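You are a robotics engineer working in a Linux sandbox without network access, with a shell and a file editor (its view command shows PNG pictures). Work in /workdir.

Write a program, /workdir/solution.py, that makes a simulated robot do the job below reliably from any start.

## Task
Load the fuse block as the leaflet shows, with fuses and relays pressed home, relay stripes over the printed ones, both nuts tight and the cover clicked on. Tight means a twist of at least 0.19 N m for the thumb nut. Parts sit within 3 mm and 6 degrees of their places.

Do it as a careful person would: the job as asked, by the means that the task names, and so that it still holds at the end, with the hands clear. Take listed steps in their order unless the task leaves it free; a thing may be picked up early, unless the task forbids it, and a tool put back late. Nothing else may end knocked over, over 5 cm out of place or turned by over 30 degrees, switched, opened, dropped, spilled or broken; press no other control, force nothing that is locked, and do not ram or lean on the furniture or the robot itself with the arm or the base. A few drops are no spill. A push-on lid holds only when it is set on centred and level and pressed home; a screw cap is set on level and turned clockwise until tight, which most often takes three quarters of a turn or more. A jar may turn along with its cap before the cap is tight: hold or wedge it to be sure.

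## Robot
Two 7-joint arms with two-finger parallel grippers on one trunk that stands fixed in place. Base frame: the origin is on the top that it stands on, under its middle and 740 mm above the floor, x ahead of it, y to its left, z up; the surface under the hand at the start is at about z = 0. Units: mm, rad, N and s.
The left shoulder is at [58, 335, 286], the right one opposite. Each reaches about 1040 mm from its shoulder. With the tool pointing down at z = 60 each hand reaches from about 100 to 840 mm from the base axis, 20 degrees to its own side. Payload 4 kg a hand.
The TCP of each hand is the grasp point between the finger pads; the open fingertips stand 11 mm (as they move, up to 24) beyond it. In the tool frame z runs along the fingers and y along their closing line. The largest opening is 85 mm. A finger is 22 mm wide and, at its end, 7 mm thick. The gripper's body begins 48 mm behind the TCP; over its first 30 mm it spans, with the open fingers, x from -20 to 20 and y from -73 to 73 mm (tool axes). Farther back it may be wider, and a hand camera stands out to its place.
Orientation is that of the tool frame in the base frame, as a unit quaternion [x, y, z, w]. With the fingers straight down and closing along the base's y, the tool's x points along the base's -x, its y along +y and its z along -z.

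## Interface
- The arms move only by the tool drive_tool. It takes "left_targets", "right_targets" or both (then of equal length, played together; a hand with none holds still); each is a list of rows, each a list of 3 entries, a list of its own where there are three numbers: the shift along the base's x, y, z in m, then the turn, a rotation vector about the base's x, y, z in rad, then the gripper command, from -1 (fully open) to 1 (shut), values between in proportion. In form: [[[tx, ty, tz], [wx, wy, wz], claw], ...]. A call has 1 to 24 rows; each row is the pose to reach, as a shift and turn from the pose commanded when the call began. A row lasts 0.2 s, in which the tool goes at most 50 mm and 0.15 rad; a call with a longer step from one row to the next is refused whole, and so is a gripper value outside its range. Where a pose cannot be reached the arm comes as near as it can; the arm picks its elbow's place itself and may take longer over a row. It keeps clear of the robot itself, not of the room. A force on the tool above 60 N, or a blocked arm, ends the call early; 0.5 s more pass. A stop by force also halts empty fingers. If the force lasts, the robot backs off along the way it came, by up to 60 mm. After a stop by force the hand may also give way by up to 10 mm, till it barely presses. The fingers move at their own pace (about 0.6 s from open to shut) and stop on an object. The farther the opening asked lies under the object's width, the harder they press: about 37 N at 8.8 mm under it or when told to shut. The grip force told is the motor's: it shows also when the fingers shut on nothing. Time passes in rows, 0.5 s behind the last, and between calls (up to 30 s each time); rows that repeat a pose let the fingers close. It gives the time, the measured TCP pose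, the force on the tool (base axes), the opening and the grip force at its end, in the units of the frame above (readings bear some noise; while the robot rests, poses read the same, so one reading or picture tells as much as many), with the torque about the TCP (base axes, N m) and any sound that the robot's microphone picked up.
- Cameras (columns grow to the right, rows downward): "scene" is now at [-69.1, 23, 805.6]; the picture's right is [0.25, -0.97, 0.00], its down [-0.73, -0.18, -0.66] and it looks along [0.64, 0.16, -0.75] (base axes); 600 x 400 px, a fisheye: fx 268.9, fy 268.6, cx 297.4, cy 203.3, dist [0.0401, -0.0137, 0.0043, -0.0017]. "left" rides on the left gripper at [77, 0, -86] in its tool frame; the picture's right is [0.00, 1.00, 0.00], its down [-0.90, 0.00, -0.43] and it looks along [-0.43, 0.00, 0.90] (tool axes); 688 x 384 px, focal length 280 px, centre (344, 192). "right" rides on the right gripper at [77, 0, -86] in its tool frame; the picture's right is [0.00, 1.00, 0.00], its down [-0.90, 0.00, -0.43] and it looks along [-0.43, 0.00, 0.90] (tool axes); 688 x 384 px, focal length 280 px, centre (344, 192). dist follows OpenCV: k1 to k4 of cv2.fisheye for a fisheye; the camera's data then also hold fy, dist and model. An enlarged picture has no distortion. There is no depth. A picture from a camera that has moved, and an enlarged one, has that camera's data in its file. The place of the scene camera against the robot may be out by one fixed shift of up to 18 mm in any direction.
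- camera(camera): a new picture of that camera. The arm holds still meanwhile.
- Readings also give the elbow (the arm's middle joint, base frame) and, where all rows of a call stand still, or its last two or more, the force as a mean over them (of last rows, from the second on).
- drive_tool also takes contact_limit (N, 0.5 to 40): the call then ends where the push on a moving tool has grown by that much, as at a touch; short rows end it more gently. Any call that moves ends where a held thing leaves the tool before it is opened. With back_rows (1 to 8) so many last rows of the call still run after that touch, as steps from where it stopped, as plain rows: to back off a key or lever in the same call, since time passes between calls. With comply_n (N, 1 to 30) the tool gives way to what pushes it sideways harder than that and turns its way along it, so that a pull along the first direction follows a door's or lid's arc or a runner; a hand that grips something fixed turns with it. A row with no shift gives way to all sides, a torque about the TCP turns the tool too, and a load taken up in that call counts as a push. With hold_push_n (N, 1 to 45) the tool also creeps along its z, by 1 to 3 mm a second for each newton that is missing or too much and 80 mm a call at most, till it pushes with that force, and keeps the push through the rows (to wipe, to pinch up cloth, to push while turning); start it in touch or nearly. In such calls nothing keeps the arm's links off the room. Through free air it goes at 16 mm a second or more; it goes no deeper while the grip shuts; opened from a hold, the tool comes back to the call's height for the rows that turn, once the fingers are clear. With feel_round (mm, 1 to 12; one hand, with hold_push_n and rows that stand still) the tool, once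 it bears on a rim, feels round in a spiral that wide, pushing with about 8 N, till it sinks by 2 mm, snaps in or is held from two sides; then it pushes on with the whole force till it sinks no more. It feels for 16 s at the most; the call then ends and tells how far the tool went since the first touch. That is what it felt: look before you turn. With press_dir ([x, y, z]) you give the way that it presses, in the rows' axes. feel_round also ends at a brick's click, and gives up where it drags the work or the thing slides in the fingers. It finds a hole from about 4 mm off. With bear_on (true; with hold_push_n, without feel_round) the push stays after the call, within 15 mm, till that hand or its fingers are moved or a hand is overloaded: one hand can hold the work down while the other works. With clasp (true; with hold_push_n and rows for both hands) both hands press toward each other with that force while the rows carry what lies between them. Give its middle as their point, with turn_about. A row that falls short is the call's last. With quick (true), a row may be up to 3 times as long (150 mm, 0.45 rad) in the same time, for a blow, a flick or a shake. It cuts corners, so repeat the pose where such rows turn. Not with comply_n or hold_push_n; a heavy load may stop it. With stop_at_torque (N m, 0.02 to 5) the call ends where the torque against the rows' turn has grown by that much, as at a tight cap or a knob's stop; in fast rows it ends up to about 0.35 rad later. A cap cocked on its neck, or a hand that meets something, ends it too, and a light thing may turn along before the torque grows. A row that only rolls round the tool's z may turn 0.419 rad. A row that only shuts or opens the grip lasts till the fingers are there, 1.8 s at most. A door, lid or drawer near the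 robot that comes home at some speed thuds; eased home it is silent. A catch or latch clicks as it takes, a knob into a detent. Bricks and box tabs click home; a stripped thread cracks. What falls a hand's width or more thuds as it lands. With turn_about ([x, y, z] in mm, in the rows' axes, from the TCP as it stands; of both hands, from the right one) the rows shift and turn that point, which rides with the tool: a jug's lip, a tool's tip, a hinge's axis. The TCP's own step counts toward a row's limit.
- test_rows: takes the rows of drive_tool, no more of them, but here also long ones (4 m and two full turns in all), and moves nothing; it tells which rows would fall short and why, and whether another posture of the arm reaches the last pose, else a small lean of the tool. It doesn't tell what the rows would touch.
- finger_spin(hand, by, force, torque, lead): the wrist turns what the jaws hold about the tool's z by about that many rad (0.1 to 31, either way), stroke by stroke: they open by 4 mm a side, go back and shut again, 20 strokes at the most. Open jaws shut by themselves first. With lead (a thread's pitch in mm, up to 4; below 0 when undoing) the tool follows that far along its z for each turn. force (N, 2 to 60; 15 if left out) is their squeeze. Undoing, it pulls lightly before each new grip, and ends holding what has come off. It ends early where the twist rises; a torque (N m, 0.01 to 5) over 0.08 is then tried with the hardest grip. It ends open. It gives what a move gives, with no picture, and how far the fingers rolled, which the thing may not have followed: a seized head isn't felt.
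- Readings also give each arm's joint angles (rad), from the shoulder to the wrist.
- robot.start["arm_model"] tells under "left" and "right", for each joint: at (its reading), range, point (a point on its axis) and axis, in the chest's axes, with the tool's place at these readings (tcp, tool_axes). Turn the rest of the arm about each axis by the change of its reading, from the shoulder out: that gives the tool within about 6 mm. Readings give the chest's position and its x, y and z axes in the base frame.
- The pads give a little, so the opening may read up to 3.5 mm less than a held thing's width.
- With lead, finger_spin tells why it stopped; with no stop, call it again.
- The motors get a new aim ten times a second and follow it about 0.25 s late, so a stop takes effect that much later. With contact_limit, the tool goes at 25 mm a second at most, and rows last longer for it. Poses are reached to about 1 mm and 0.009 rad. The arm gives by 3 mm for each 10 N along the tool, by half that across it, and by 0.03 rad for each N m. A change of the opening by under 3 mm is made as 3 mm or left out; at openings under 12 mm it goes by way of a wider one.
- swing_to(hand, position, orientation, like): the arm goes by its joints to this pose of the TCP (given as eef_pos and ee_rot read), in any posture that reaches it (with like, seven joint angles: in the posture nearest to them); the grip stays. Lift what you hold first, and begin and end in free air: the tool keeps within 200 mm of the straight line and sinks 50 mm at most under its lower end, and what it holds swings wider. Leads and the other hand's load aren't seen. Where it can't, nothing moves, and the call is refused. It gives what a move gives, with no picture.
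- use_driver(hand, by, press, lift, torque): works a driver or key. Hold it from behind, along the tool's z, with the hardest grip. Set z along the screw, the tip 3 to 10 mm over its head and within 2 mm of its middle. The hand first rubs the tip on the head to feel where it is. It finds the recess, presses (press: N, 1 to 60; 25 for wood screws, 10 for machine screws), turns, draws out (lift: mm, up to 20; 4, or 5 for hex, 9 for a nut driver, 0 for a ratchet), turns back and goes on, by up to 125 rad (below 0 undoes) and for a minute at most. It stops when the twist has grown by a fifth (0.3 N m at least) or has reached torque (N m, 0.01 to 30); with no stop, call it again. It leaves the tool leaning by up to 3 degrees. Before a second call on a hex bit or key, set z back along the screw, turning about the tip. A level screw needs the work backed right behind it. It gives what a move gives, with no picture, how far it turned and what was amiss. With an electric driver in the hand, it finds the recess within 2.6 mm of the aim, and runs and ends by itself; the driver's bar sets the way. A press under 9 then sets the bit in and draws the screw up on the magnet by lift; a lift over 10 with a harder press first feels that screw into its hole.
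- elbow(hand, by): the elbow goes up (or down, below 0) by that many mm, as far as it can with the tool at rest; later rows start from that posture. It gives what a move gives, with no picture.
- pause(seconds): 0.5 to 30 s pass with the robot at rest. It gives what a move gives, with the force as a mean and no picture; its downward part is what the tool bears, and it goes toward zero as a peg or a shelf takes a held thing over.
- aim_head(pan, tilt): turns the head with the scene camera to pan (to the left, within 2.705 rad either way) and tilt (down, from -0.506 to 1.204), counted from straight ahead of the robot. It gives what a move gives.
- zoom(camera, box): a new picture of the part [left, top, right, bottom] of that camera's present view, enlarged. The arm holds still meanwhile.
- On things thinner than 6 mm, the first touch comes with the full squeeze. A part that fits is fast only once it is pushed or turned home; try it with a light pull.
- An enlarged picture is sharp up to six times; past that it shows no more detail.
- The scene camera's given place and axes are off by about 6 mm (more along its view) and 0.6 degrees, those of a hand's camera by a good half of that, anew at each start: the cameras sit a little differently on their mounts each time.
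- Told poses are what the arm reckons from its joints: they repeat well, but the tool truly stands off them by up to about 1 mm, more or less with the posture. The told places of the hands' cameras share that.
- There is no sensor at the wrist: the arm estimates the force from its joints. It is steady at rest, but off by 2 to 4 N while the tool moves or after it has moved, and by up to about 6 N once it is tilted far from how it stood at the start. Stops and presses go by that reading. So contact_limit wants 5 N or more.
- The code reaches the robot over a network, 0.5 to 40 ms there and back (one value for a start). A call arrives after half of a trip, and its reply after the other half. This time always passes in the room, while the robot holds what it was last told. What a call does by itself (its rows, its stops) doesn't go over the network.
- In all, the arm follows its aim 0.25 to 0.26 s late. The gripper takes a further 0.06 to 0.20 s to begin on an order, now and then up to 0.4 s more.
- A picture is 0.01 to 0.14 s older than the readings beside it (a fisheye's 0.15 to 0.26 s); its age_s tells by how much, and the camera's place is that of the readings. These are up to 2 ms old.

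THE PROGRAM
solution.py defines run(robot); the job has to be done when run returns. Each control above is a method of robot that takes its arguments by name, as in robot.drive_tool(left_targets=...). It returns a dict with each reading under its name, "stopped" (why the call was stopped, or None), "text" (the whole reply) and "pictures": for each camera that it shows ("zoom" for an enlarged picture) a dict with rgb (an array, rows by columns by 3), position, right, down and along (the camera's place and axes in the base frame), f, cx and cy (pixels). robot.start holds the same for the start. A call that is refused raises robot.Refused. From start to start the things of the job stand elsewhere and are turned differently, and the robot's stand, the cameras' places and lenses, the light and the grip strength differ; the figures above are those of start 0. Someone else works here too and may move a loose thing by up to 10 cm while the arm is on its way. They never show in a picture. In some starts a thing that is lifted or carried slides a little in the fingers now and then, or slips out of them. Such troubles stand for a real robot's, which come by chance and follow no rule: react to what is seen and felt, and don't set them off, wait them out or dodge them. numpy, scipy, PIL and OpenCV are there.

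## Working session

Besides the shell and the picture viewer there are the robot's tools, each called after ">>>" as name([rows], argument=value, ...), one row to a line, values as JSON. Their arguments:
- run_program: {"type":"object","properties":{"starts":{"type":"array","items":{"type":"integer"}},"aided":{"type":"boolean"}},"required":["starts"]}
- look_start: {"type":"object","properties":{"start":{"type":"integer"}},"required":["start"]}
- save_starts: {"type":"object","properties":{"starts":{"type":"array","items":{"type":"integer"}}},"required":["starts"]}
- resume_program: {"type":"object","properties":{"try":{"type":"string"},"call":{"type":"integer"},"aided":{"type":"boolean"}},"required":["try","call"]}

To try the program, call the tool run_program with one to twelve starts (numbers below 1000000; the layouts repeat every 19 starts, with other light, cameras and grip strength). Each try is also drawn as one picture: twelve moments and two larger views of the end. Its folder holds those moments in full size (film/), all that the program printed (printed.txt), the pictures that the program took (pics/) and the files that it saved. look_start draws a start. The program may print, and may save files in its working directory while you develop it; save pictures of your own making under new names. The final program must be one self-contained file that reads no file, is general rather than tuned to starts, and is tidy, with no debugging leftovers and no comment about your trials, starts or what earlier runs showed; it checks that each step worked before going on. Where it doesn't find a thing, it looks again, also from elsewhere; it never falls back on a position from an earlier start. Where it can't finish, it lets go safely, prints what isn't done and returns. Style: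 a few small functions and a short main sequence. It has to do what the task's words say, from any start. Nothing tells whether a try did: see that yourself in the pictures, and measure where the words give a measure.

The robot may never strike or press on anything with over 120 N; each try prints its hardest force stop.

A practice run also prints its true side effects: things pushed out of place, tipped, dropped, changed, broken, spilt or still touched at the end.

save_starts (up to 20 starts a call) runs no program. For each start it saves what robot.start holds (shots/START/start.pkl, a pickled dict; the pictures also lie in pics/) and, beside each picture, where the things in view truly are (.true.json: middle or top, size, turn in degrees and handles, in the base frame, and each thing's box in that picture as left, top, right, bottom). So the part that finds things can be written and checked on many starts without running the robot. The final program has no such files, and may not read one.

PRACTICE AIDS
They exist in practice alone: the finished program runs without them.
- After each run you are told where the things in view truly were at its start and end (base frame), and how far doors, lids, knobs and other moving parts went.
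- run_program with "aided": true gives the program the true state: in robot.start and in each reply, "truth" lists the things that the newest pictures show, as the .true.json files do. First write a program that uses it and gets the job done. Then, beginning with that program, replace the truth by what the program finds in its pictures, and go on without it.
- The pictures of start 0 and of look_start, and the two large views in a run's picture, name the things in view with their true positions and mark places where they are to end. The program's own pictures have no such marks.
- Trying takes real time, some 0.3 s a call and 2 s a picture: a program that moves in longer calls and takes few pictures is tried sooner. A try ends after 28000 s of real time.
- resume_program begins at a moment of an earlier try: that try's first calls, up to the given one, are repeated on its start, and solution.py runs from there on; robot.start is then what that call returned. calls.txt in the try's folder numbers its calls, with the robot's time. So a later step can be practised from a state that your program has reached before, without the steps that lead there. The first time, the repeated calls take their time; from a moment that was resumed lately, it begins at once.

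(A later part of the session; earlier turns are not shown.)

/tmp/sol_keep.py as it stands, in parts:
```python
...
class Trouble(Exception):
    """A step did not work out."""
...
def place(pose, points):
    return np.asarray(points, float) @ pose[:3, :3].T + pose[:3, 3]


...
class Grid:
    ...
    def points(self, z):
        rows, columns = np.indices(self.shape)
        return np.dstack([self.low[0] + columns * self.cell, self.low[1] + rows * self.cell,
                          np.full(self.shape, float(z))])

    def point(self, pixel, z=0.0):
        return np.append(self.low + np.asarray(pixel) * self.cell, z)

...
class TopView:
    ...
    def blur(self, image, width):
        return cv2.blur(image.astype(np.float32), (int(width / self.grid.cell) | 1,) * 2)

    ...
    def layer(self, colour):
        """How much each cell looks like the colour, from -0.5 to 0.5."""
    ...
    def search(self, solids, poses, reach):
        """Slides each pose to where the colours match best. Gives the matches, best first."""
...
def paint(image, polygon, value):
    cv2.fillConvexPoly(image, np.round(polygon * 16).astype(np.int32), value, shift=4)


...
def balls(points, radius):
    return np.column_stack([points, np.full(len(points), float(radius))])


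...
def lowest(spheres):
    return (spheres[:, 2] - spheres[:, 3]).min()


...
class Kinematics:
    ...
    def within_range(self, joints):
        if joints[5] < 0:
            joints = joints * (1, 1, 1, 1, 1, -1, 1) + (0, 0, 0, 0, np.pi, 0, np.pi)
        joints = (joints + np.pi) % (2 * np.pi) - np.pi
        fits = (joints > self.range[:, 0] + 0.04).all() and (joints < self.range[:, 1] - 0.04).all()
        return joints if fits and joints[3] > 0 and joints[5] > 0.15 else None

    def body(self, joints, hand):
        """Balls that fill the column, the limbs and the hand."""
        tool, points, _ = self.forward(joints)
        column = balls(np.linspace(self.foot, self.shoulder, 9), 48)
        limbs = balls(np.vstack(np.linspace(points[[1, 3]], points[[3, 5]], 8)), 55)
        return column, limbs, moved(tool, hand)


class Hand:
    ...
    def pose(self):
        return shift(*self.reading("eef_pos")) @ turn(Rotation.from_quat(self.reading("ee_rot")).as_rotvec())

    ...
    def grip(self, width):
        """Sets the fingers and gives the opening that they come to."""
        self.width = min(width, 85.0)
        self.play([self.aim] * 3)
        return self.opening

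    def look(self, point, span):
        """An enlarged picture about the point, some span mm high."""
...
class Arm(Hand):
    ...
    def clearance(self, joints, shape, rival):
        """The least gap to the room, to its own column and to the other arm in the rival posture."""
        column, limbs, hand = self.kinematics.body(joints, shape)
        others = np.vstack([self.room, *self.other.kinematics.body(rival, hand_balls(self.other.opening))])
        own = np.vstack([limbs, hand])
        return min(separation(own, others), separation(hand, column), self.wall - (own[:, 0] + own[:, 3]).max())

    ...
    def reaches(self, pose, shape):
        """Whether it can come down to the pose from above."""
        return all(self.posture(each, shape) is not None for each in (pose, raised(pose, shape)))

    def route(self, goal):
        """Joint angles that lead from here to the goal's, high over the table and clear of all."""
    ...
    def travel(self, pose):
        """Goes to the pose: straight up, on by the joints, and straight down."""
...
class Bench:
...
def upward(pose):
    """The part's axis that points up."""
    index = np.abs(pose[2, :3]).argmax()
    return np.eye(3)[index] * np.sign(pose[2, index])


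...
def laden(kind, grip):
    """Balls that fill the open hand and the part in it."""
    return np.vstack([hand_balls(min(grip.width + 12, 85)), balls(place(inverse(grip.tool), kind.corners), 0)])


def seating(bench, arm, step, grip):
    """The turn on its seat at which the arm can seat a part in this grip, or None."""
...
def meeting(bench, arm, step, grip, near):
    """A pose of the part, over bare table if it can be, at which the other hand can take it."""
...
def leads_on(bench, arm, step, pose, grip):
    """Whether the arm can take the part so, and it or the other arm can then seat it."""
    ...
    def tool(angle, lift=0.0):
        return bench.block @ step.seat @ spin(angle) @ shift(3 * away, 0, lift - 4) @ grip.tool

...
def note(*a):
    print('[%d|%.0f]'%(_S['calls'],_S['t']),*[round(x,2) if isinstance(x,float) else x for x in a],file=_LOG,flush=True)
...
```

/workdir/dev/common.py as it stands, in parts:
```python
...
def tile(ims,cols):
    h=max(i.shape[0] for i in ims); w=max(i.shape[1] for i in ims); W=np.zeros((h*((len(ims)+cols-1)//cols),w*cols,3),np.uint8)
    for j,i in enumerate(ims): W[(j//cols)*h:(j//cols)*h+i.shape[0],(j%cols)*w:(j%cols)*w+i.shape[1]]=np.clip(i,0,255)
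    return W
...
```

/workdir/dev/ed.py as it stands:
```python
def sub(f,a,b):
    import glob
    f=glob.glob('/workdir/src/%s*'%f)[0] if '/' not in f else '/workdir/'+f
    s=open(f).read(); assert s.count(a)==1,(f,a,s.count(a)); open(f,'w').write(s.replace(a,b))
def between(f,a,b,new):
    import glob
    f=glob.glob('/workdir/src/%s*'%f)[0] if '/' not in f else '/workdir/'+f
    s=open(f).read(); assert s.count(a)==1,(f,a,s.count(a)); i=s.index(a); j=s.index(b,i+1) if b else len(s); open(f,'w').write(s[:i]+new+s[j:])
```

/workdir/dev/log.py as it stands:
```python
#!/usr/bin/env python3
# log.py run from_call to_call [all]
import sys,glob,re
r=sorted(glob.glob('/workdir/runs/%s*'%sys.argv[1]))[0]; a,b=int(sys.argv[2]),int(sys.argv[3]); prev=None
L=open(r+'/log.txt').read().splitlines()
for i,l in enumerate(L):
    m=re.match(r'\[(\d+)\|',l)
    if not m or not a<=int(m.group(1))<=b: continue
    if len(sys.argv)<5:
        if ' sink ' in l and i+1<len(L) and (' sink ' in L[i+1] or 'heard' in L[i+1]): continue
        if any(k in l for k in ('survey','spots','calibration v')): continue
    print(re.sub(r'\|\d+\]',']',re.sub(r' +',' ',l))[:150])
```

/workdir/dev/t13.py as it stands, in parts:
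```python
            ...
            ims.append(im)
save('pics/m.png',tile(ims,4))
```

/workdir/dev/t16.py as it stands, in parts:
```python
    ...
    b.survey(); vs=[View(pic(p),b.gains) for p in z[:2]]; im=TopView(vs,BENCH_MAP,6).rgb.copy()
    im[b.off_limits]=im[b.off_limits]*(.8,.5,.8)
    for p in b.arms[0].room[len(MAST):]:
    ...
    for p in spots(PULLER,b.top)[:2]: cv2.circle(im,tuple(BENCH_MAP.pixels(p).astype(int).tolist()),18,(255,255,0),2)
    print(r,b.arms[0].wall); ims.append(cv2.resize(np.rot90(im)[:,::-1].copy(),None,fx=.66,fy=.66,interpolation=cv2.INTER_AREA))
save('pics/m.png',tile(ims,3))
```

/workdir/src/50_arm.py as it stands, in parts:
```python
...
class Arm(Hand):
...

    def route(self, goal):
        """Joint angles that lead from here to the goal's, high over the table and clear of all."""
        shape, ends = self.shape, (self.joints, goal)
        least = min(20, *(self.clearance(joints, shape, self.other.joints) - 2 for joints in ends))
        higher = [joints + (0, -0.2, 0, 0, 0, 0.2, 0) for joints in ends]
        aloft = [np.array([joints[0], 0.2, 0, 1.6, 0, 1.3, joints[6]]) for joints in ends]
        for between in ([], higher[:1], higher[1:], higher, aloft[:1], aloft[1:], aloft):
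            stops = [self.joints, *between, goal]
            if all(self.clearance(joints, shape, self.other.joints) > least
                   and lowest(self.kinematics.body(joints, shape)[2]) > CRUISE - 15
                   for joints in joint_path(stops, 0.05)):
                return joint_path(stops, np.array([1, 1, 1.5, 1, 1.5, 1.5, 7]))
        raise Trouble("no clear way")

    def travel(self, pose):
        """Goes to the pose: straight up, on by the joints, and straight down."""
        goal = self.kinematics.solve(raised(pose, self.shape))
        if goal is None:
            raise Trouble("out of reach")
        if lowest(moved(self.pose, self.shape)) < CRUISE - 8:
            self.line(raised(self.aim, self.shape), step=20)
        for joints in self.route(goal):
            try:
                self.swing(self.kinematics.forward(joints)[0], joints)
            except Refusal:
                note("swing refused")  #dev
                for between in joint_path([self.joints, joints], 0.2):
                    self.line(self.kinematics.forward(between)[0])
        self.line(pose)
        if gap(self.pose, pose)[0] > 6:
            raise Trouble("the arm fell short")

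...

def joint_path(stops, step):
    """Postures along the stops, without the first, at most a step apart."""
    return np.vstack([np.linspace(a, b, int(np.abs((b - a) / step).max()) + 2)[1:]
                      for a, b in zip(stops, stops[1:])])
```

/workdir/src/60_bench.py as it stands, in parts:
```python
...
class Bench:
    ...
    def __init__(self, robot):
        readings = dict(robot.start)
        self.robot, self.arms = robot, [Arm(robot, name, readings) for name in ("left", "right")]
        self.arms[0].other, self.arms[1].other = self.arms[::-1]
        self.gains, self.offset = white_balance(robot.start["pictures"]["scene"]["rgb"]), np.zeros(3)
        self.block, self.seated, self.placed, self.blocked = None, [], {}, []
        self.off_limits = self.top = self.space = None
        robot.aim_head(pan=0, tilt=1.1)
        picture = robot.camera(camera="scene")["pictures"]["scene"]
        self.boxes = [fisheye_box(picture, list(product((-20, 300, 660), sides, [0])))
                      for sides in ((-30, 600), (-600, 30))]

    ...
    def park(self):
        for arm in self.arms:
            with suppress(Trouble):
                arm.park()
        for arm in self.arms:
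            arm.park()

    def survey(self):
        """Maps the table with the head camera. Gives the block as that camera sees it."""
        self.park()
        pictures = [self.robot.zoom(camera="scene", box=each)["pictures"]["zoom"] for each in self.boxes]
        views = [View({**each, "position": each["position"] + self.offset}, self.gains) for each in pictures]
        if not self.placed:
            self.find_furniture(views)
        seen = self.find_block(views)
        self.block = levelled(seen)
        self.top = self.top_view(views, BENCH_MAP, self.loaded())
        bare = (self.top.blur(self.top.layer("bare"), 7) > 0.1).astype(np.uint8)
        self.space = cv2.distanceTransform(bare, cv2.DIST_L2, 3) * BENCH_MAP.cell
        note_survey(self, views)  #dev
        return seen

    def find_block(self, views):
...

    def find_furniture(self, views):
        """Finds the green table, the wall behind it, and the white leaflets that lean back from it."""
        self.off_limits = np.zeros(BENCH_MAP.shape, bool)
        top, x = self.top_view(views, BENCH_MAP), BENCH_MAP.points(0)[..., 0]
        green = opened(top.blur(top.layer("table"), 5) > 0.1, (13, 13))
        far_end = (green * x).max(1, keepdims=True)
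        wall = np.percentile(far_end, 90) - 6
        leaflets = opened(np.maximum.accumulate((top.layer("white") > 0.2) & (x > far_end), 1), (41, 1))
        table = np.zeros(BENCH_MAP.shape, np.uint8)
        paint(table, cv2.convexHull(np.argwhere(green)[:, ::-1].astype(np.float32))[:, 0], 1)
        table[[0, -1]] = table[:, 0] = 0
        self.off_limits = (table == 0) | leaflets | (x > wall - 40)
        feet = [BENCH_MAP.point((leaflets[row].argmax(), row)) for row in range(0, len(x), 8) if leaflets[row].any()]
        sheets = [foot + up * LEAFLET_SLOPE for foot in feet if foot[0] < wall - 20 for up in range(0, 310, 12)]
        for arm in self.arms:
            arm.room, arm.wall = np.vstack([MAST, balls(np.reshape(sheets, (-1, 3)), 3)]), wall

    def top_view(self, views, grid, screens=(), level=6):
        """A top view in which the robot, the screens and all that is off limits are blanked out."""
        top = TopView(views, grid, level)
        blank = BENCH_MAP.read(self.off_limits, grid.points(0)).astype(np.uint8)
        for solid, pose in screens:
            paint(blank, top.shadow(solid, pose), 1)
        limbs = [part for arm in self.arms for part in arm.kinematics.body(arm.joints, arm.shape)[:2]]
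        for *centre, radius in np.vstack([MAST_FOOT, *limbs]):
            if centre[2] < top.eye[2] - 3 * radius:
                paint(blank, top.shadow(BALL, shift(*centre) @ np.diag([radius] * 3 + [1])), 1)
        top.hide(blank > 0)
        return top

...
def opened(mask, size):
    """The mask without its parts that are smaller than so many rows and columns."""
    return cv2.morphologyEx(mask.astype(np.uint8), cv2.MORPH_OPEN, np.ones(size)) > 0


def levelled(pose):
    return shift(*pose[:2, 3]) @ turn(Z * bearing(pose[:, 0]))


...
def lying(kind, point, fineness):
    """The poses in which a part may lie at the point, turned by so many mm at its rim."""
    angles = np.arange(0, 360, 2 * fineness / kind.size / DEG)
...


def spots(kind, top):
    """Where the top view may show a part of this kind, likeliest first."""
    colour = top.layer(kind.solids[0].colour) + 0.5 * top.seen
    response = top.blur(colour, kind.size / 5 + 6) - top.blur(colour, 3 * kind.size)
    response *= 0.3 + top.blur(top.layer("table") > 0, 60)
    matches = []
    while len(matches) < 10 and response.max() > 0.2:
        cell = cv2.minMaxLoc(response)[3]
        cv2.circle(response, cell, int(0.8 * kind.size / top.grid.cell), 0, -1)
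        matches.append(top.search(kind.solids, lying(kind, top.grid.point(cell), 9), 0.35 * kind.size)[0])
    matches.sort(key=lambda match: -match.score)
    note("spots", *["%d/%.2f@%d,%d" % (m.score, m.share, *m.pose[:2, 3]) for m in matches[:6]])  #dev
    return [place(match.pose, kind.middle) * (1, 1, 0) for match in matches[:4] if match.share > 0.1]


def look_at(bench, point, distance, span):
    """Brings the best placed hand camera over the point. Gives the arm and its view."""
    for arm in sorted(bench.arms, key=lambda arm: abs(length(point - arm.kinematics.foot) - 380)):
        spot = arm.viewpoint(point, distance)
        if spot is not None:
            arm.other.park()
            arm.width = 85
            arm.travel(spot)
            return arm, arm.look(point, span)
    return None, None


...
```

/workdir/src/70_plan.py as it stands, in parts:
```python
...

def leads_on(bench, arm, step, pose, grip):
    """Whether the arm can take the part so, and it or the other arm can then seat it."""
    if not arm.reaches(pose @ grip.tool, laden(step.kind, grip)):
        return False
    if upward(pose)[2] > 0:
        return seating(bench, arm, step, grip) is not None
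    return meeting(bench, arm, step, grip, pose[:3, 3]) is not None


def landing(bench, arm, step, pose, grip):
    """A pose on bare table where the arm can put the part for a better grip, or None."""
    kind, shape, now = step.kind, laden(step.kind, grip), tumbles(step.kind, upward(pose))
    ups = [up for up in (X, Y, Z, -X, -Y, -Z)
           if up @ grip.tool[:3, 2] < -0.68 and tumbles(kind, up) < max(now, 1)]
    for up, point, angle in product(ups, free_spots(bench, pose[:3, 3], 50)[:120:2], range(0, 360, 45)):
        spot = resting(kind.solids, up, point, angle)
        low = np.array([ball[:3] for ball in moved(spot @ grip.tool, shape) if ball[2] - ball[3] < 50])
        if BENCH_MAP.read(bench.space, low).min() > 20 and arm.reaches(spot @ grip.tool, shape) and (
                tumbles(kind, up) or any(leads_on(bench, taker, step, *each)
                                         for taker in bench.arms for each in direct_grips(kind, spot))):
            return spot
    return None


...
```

View /workdir/pics/m.png

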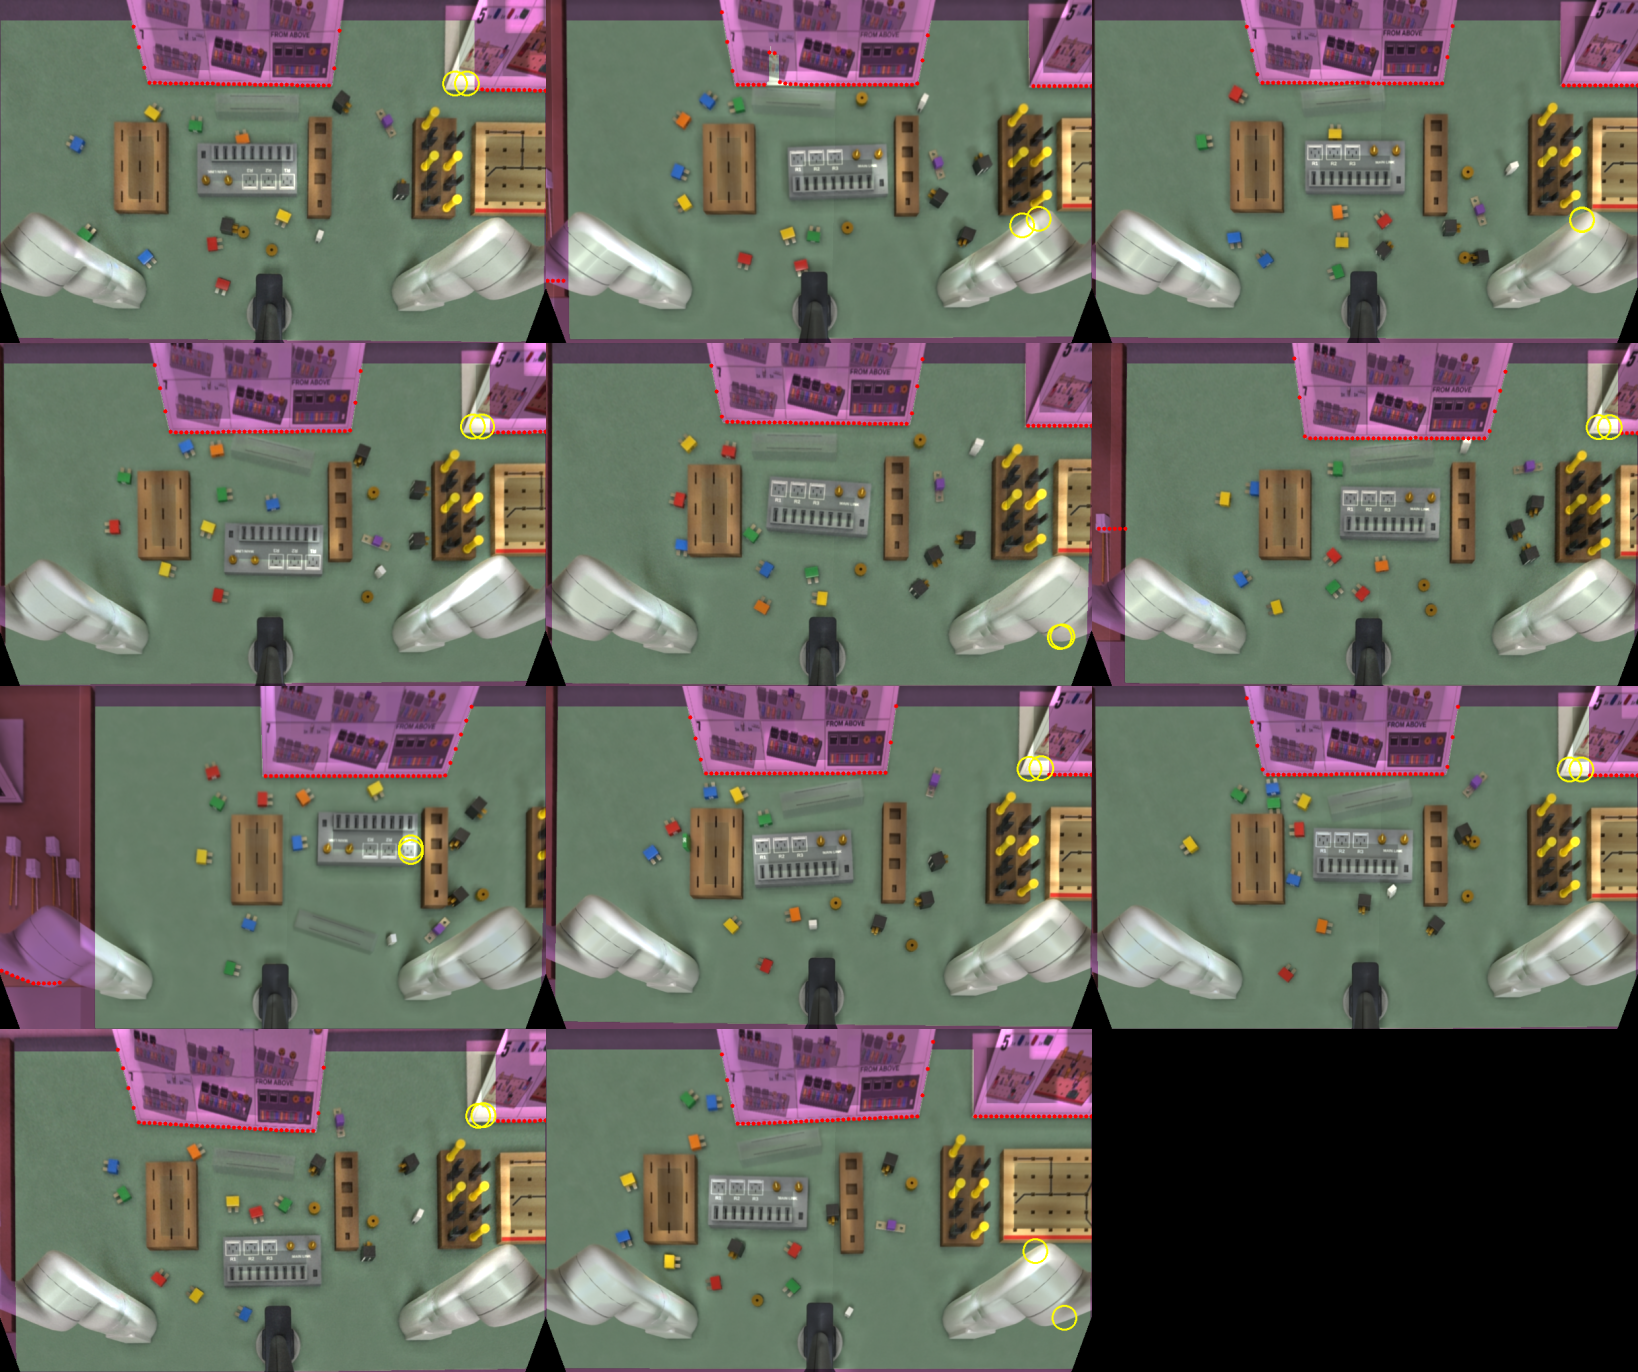

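```bash
cd /workdir; PYTHONPATH=dev python3 - <<'E'
from ed import *
between('60','    def find_furniture','    def top_view','''    def find_furniture(self, views):
        """Finds the green table, the wall behind it, and the white leaflets that lean back from it."""
        self.off_limits = np.zeros(BENCH_MAP.shape, bool)
        top, x = self.top_view(views, BENCH_MAP, [(BLOCK[0], self.block)]), BENCH_MAP.points(0)[..., 0]
        green = opened(top.blur(top.layer("table"), 5) > 0.1, (13, 13))
        wall = np.percentile((green * x).max(1), 90) - 6
        leaflets = opened(np.maximum.accumulate((top.layer("white") > 0.2) & (x > wall - 280), 1), (41, 1))
        table = np.zeros(BENCH_MAP.shape, np.uint8)
        paint(table, cv2.convexHull(np.argwhere(green)[:, ::-1].astype(np.float32))[:, 0], 1)
        table[[0, -1]] = table[:, 0] = 0
        self.off_limits = (table == 0) | (top.blur(leaflets, 6) > 0.01) | (x > wall - 40)
        feet = [BENCH_MAP.point((leaflets[row].argmax(), row)) for row in range(0, len(x), 8) if leaflets[row].any()]
        sheets = [foot + up * LEAFLET_SLOPE for foot in feet if foot[0] < wall - 20 for up in range(0, 310, 12)]
        for arm in self.arms:
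            arm.room, arm.wall = np.vstack([MAST, balls(np.reshape(sheets, (-1, 3)), 3)]), wall

''')
sub('60','''        if not self.placed:
            self.find_furniture(views)
        seen = self.find_block(views)
        self.block = levelled(seen)
''','''        seen = self.find_block(views)
        self.block = levelled(seen)
        if not self.placed:
            self.find_furniture(views)
''')
sub('60','self.off_limits = self.top = self.space = None','self.off_limits, self.top, self.space = np.zeros(BENCH_MAP.shape, bool), None, None')
sub('60','''        limbs = [part for arm in self.arms for part in arm.kinematics.body(arm.joints, arm.shape)[:2]]
        for *centre, radius in np.vstack([MAST_FOOT, *limbs]):
''','''        bodies = [arm.kinematics.body(arm.joints, arm.shape) for arm in self.arms]
        for *centre, radius in np.vstack([MAST_FOOT, *(body[0] for body in bodies),
                                          *(body[1] + (0, 0, 0, 14) for body in bodies)]):
''')
between('60','def spots(','def look_at','''def spots(kind, top):
    """Where the top view may show a part of this kind, likeliest first."""
    colour, clear = top.layer(kind.solids[0].colour) + 0.5 * top.seen, 0.3 + top.blur(top.layer("table") > 0, 60)
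    response = (top.blur(colour, kind.size / 5 + 6) - top.blur(colour, 3 * kind.size)) * clear
    found = []
    while len(found) < 10 and response.max() > 0.2:
        cell = cv2.minMaxLoc(response)[3]
        cv2.circle(response, cell, int(0.8 * kind.size / top.grid.cell), 0, -1)
        match = top.search(kind.solids, lying(kind, top.grid.point(cell), 9), 0.35 * kind.size)[0]
        if match.share > 0.1:
            found.append((match.score * clear[cell[::-1]], place(match.pose, kind.middle) * (1, 1, 0)))
    found.sort(key=lambda each: -each[0])
    note("spots", *["%d@%d,%d" % (m[0], *m[1][:2]) for m in found[:6]])  #dev
    return [point for _, point in found[:5]]


''')
sub('60','''        if spot is not None:
            arm.other.park()
            arm.width = 85
            arm.travel(spot)
            return arm, arm.look(point, span)
''','''        if spot is not None:
            with suppress(Trouble):
                arm.other.park()
                arm.width = 85
                arm.travel(spot)
                return arm, arm.look(point, span)
''')
between('50','    def route(','    def travel','''    def route(self, goal):
        """Joint angles that lead from here to the goal's, high over the table and clear of all."""
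        shape, ends, rival = self.shape, np.array([self.joints, goal]), self.other.joints
        least = min(20, *(self.clearance(joints, shape, rival) - 2 for joints in ends))
        floor = min(CRUISE, *(lowest(self.kinematics.body(joints, shape)[2]) for joints in ends)) - 15

        def clear(joints):
            return (lowest(self.kinematics.body(joints, shape)[2]) > floor
                    and self.clearance(joints, shape, rival) > least)

        for between in detours(ends):
            if all(self.kinematics.within_range(joints) is not None and clear(joints) for joints in between):
                stops = [ends[0], *between, goal]
                if all(clear(joints) for joints in joint_path(stops, 0.05)):
                    return joint_path(stops, np.array([1, 1, 1.5, 1, 1.5, 1.5, 7]))
        raise Trouble("no clear way")

''')
sub('50','''def joint_path(''','''def detours(ends):
    """Postures to go by between two ends: none, then higher ones, then ever farther ones at random."""
    yield []
    chance = np.random.default_rng(0)
    for size in np.linspace(0.15, 0.8, 200):
        up = size * np.array([0, -1, 0, 0, 0, 1, 0])
        aside = chance.normal(size=7) * (1, 0.5, 0, 1, 0, 0.5, 0) * (size - 0.15) * 2
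        near = ends + up + aside
        yield from (near[:1], near[1:], near)


def joint_path(''')
E
python3 dev/t16.py | grep spots | cut -c1-100
```

```text
spots 181@316,-44 181@304,-42 180@180,-105 53@292,2 36@291,43Traceback (most recent call last):
  File "/workdir/dev/t16.py", line 10, in <module>
    b.survey(); vs=[View(pic(p),b.gains) for p in z[:2]]; im=TopView(vs,BENCH_MAP,6).rgb.copy()
    ~~~~~~~~^^
  File "<string>", line 861, in survey
  File "<string>", line 878, in find_block
off.Trouble: the block is not in sight
```

View /workdir/pics/m.png

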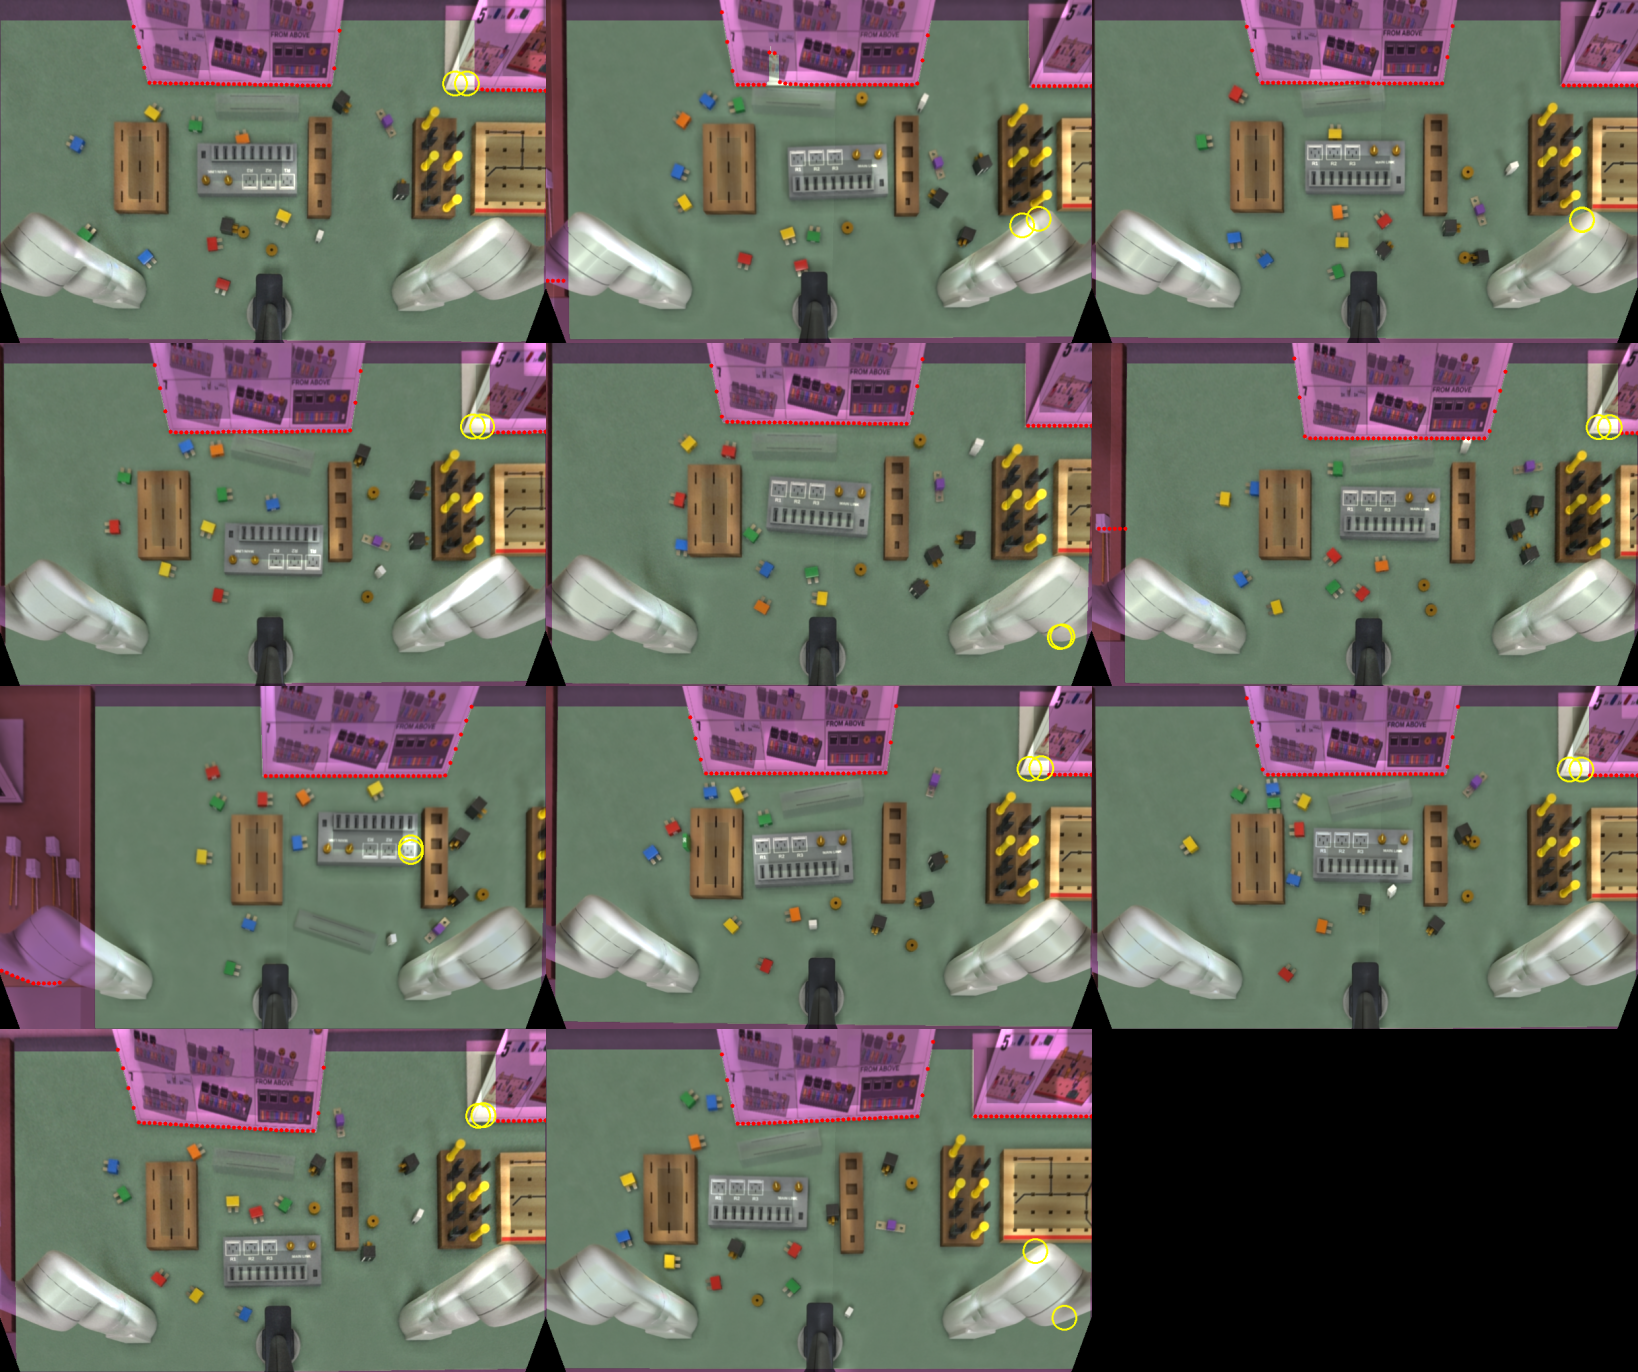

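```bash
cd /workdir; PYTHONPATH=dev python3 - <<'E'
from ed import *
sub('60','''        seen = self.find_block(views)
        self.block = levelled(seen)
        if not self.placed:
            self.find_furniture(views)
''','''        if not self.placed:
            self.find_furniture(views)
        seen = self.find_block(views)
        self.block = levelled(seen)
''')
sub('60','''        top, x = self.top_view(views, BENCH_MAP, [(BLOCK[0], self.block)]), BENCH_MAP.points(0)[..., 0]
''','''        top = self.top_view(views, BENCH_MAP, [] if self.block is None else [(BLOCK[0], self.block)])
        x = BENCH_MAP.points(0)[..., 0]
''')
sub('60','self.off_limits, self.top, self.space = np.zeros(BENCH_MAP.shape, bool), None, None','self.off_limits = self.top = self.space = None')
sub('dev/t16.py','fx=.66,fy=.66','fx=.5,fy=.5')
sub('dev/t16.py','tile(ims,3)','tile(ims,4)')
sub('dev/t16.py','im[b.off_limits]=im[b.off_limits]*(.8,.5,.8)','im[~b.top.seen]*=(.8,.5,.8)')
E
python3 dev/t16.py | grep spots | cut -c1-100
```

```text
spots 181@316,-44 181@304,-42 180@180,-105 53@292,2 36@291,43
spots 210@481,-234 162@327,-141 155@340,-144 44@300,-149
spots 225@333,-330 66@142,380
spots 124@193,-239 101@246,-98 96@219,-101 66@261,-102 52@175,-426 46@211,-15
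spots 273@489,-362 71@45,-441 66@31,-404 62@24,-390 50@54,-566
spots 148@483,-228 100@136,368 72@145,388 70@30,-393 70@22,-380 64@45,-434
spots 198@342,-314 165@352,-314 121@336,-297 100@40,-435 97@139,-267 61@330,-240
spots 162@174,13 117@363,139 116@144,368 111@138,359 83@106,316 73@330,134
spots 160@244,-60 71@324,-95 58@343,-98 57@48,431 54@31,-383 49@21,370
spots 176@289,-326 74@25,-377 70@42,476 66@33,-392 44@21,359
spots 157@73,-68 80@361,238 60@336,230 54@145,385 51@37,-395
```

```bash
cd /workdir; PYTHONPATH=dev python3 - <<'E'
from ed import *
between('70','def leads_on(','def landing','''def leads_on(bench, arm, step, pose, grip):
    """Whether the arm can take the part so, and it or the other arm can then seat it."""
    key = arm.name, grip.tool.round(2).tobytes()
    if key not in bench.answers:
        way = seating(bench, arm, step, grip) if upward(pose)[2] > 0 else meeting(bench, arm, step, grip, pose[:3, 3])
        bench.answers[key] = way is not None
    return bench.answers[key] and arm.reaches(pose @ grip.tool, laden(step.kind, grip))


''')
sub('60','self.off_limits = self.top = self.space = None','self.off_limits = self.top = self.space = self.answers = None')
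sub('60','''        self.space = cv2.distanceTransform(bare, cv2.DIST_L2, 3) * BENCH_MAP.cell
''','''        self.space, self.answers = cv2.distanceTransform(bare, cv2.DIST_L2, 3) * BENCH_MAP.cell, {}
''')
E
dev/log.py 028_start3 733 1161 | grep -v "call \|block d" | cut -c1-130 | awk 'NR<16 || NR>38' | head -60; dev/log.py 028_start1 666 765 | cut -c1-170
```

```text
[736] examine d110 q 0.79 at [ 384.4 -340. 13.8] up [1. 0. 0.] 492.36 0.7387313 0
[736] PLAN relay 1 right w 38.01 m 3 z [ 0. -0. -1.] landing (array([ 440., -303., 14.]), array([1., 0., 0.]))
[739] pick d111 q 0.61 at [ 385.1 -339.5 13.6] up [1. 0. 0.] 1 [ 1. 0. -0.01]
[741] PRINT relay 1 the fingers came down on something
[751] examine d113 q 0.76 at [ 384.6 -340.2 13.8] up [1. 0. 0.] 494.53 0.7447802 0
[754] examine d114 q 0.77 at [ 267.7 -338.4 13.8] up [1. 0. 0.] 504.51 0.7606001 0
[765] examine d115 q 0.0 at [ 77.3 653.6 22. ] up [-0. -0. -1.] -261.37 -0.375204 9
[768] examine d116 q 0.1 at [ 78.4 621.1 13. ] up [-0. -0. -1.] -355.77 -0.6127643 0
[771] examine d117 q 0.08 at [ 25.4 631.3 25. ] up [0. 0. 1.] -85.87 -0.1327351 0
[774] examine d118 q 0.04 at [120.8 616.7 13.8] up [-0. -1. -0.] -305.22 -0.45595804 0
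[782] examine d119 q 0.18 at [ 37. -25.1 22.9] up [-0. -1. -0.] 42.2 0.059885453 9
[789] examine d120 q 0.22 at [34.5 22.2 25. ] up [0. 0. 1.] 32.87 0.050685003 0
[797] examine d121 q 0.18 at [ 43.6 -24.9 25.1] up [0. 0. 1.] 205.22 0.17947309 0
[805] examine d122 q 0.0 at [165. 149.5 13. ] up [-0. -0. -1.] -419.0 -0.7101691 0
[826] examine d123 q 0.78 at [ 466.3 -211.8 13.8] up [0. 1. 0.] 411.36 0.6335871 0
[964] PRINT relay 2 no such part is within reach
[973] examine d148 q 0.74 at [ 384.2 -340.1 13.8] up [1. 0. 0.] 496.1 0.7435559 0
[976] examine d149 q 0.8 at [ 267.6 -338.3 13.8] up [1. 0. 0.] 498.21 0.74862117 0
[976] PRINT relay 2 no such part is within reach
[985] examine d151 q 0.76 at [ 384.5 -340.1 13.8] up [1. 0. 0.] 495.16 0.7447637 0
[988] examine d152 q 0.81 at [ 267.6 -338.2 13.8] up [1. 0. 0.] 500.56 0.7573381 0
[988] PRINT relay 2 no such part is within reach
[997] examine d154 q 0.77 at [ 384.4 -340. 13.8] up [1. 0. 0.] 493.19 0.7384695 0
[1000] examine d155 q 0.81 at [ 267.7 -338.2 13.8] up [1. 0. 0.] 504.76 0.7621296 0
[1000] PLAN relay 2 left w 38.01 m 6 z [ 0.26 0.02 -0.97] landing (array([ 440., -303., 14.]), array([1., 0., 0.]))
[1007] pick d156 q 0.67 at [ 266. -339. 13.6] up [1. 0. 0.] 1 [ 1. 0. -0.]
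[1027] examine d158 q 0.75 at [ 443. -289.7 13.8] up [1. 0. 0.] 496.58 0.74972314 0
[1027] PLAN relay 2 right w 27.7 m 6 z [ 0. -0. -1.] landing None
[1030] pick d159 q 0.72 at [ 444.2 -290. 13.7] up [1. 0. 0.] 1 [ 1. 0. -0.]
[1043] in hand d160 q 0.73 at [ 528.7 -312.9 139.5] up [0. 0. 1.] [ 1.9 -1.3 -1.8 0.5 0.1 0.2]
[1054] in hand d162 q 0.91 at [216.7 -55.9 82.5] up [0. 0. 1.] [ 0.6 0.7 -0.2 -0. -0.9 -0. ]
[1058] touch 8.43 [-0.12 -0.48 8.33] [-0.5 2.2 15.5]
[1059] in hand d164 q 0.87 at [216.6 -58.4 45. ] up [0. 0. 1.] [-1.8 -0. 0. 0.3 -0.8 -0. ]
[1063] touch 10.74 [ 0.08 -0.15 4.74] [-0.7 2.4 8.3]
[1064] pressed True [ 0.63 -0.89 -2.46] [-1.6 3.2 14.7]
[1067] seated d166 q 0.87 at [216.7 -56.3 34.1] up [0. 0. 1.] [ 0. -0. -0.2 0. 0. 0. ]
[1076] examine d168 q 0.76 at [ 384.6 -339.9 13.8] up [1. 0. 0.] 492.63 0.7432044 0
[1076] PRINT relay 3 no such part is within reach
[1085] examine d170 q 0.79 at [ 384.4 -340.1 13.8] up [1. 0. 0.] 496.33 0.7473745 0
[1085] PRINT relay 3 no such part is within reach
[1094] examine d172 q 0.77 at [ 384.5 -340.1 13.8] up [1. 0. 0.] 494.1 0.74166965 0
[1094] PRINT relay 3 no such part is within reach
[1103] examine d174 q 0.75 at [ 384.4 -340.3 13.8] up [1. 0. 0.] 497.77 0.7499966 0
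[1103] PRINT relay 3 no such part is within reach
[1112] examine d176 q 0.74 at [ 384.5 -339.8 13.8] up [1. 0. 0.] 497.09 0.74896127 0
[1112] PLAN relay 3 right w 27.7 m 6 z [ 0. -0. -1.] landing None
[1115] pick d177 q 0.69 at [ 385.7 -340. 13.6] up [1. 0. 0.] 1 [ 1. 0. -0.]
[1127] in hand d178 q 0.71 at [ 469.1 -313.7 139.5] up [0. 0. 1.] [ 2.2 -1.2 -1.5 0.4 1.1 -0.1]
[1138] in hand d180 q 0.94 at [217.7 -16. 82.6] up [0. 0. 1.] [-1.8 0.7 -0.6 -0.3 -1. 0. ]
[1142] touch 3.02 [ 0.07 0.24 -1.58] [0.7 2.6 8.3]
[1145] pressed False [ 1.63 -1.06 -4.05] [-1.7 8.2 31.2]
[1148] seated d182 q 0.89 at [218. -13.8 32.3] up [0. 0. 1.] [ 0. -0.1 -1.6 0. 0. -0. ]
[1155] seated d184 q 0.9 at [217.6 -13.9 32.6] up [0. 0. 1.] [ 0. -0.1 -1.6 0. 0. -0. ]
[669] examine d108 q 0.81 at [ 177.6 -347.6 13.8] up [1. 0. 0.] 571.3 0.83879614 0
[669] PLAN relay 2 left w 38.01 m 6 z [-0.1 -0.24 -0.97] landing (array([ 183., -260., 14.]), array([1., 0., 0.]))
[674] swing refused
[679] call left drive_tool left hand out of reach, approached as far as the arm can: row 2 (row 2: the arm would meet the robot's body; short by 17.0 
[679] PRINT relay 2 the arm fell short
[691] examine d110 q 0.73 at [ 177.6 -347.8 13.8] up [1. 0. 0.] 574.18 0.8455571 0
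[691] PLAN relay 2 left w 38.01 m 6 z [-0.1 -0.24 -0.97] landing (array([ 183., -260., 14.]), array([1., 0., 0.]))
[696] swing refused
[702] pick d111 q 0.7 at [ 175.9 -348.1 13.6] up [1. 0. 0.] 1 [ 1. 0. -0.]
[703] call left drive_tool left hand out of reach, approached as far as the arm can: row 1 (row 1: the arm would meet the robot's body; short by 13.0 
[704] call left drive_tool left hand out of reach, approached as far as the arm can: row 1 (row 1: the arm would meet the robot's body; short by 5.0 m
[704] PRINT relay 2 the fingers came down on something
[716] examine d113 q 0.74 at [ 177.6 -347.7 13.8] up [1. 0. 0.] 572.8 0.8424752 0
[716] PLAN relay 2 left w 38.01 m 6 z [-0.1 -0.24 -0.97] landing (array([ 183., -260., 14.]), array([1., 0., 0.]))
[721] swing refused
[730] pick d114 q 0.65 at [ 175.9 -348.6 13.7] up [1. 0. 0.] 1 [ 1. 0. -0.]
[731] call left drive_tool left hand out of reach, approached as far as the arm can: row 1 (row 1: the arm would meet the robot's body; short by 14.0 
[732] call left drive_tool left hand out of reach, approached as far as the arm can: row 2 (row 2: the arm would meet the robot's body; short by 6.0 m
[732] PRINT relay 2 the fingers came down on something
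[744] examine d116 q 0.81 at [ 177.6 -347.7 13.8] up [1. 0. 0.] 573.74 0.844726 0
[744] PLAN relay 2 right w 27.7 m 6 z [-0.47 0.18 -0.87] landing (array([ 157., -260., 14.]), array([1., 0., 0.]))
[748] pick d117 q 0.88 at [ 177.1 -348.4 13.3] up [1. 0. 0.] 1 [ 1. 0. -0.]
```

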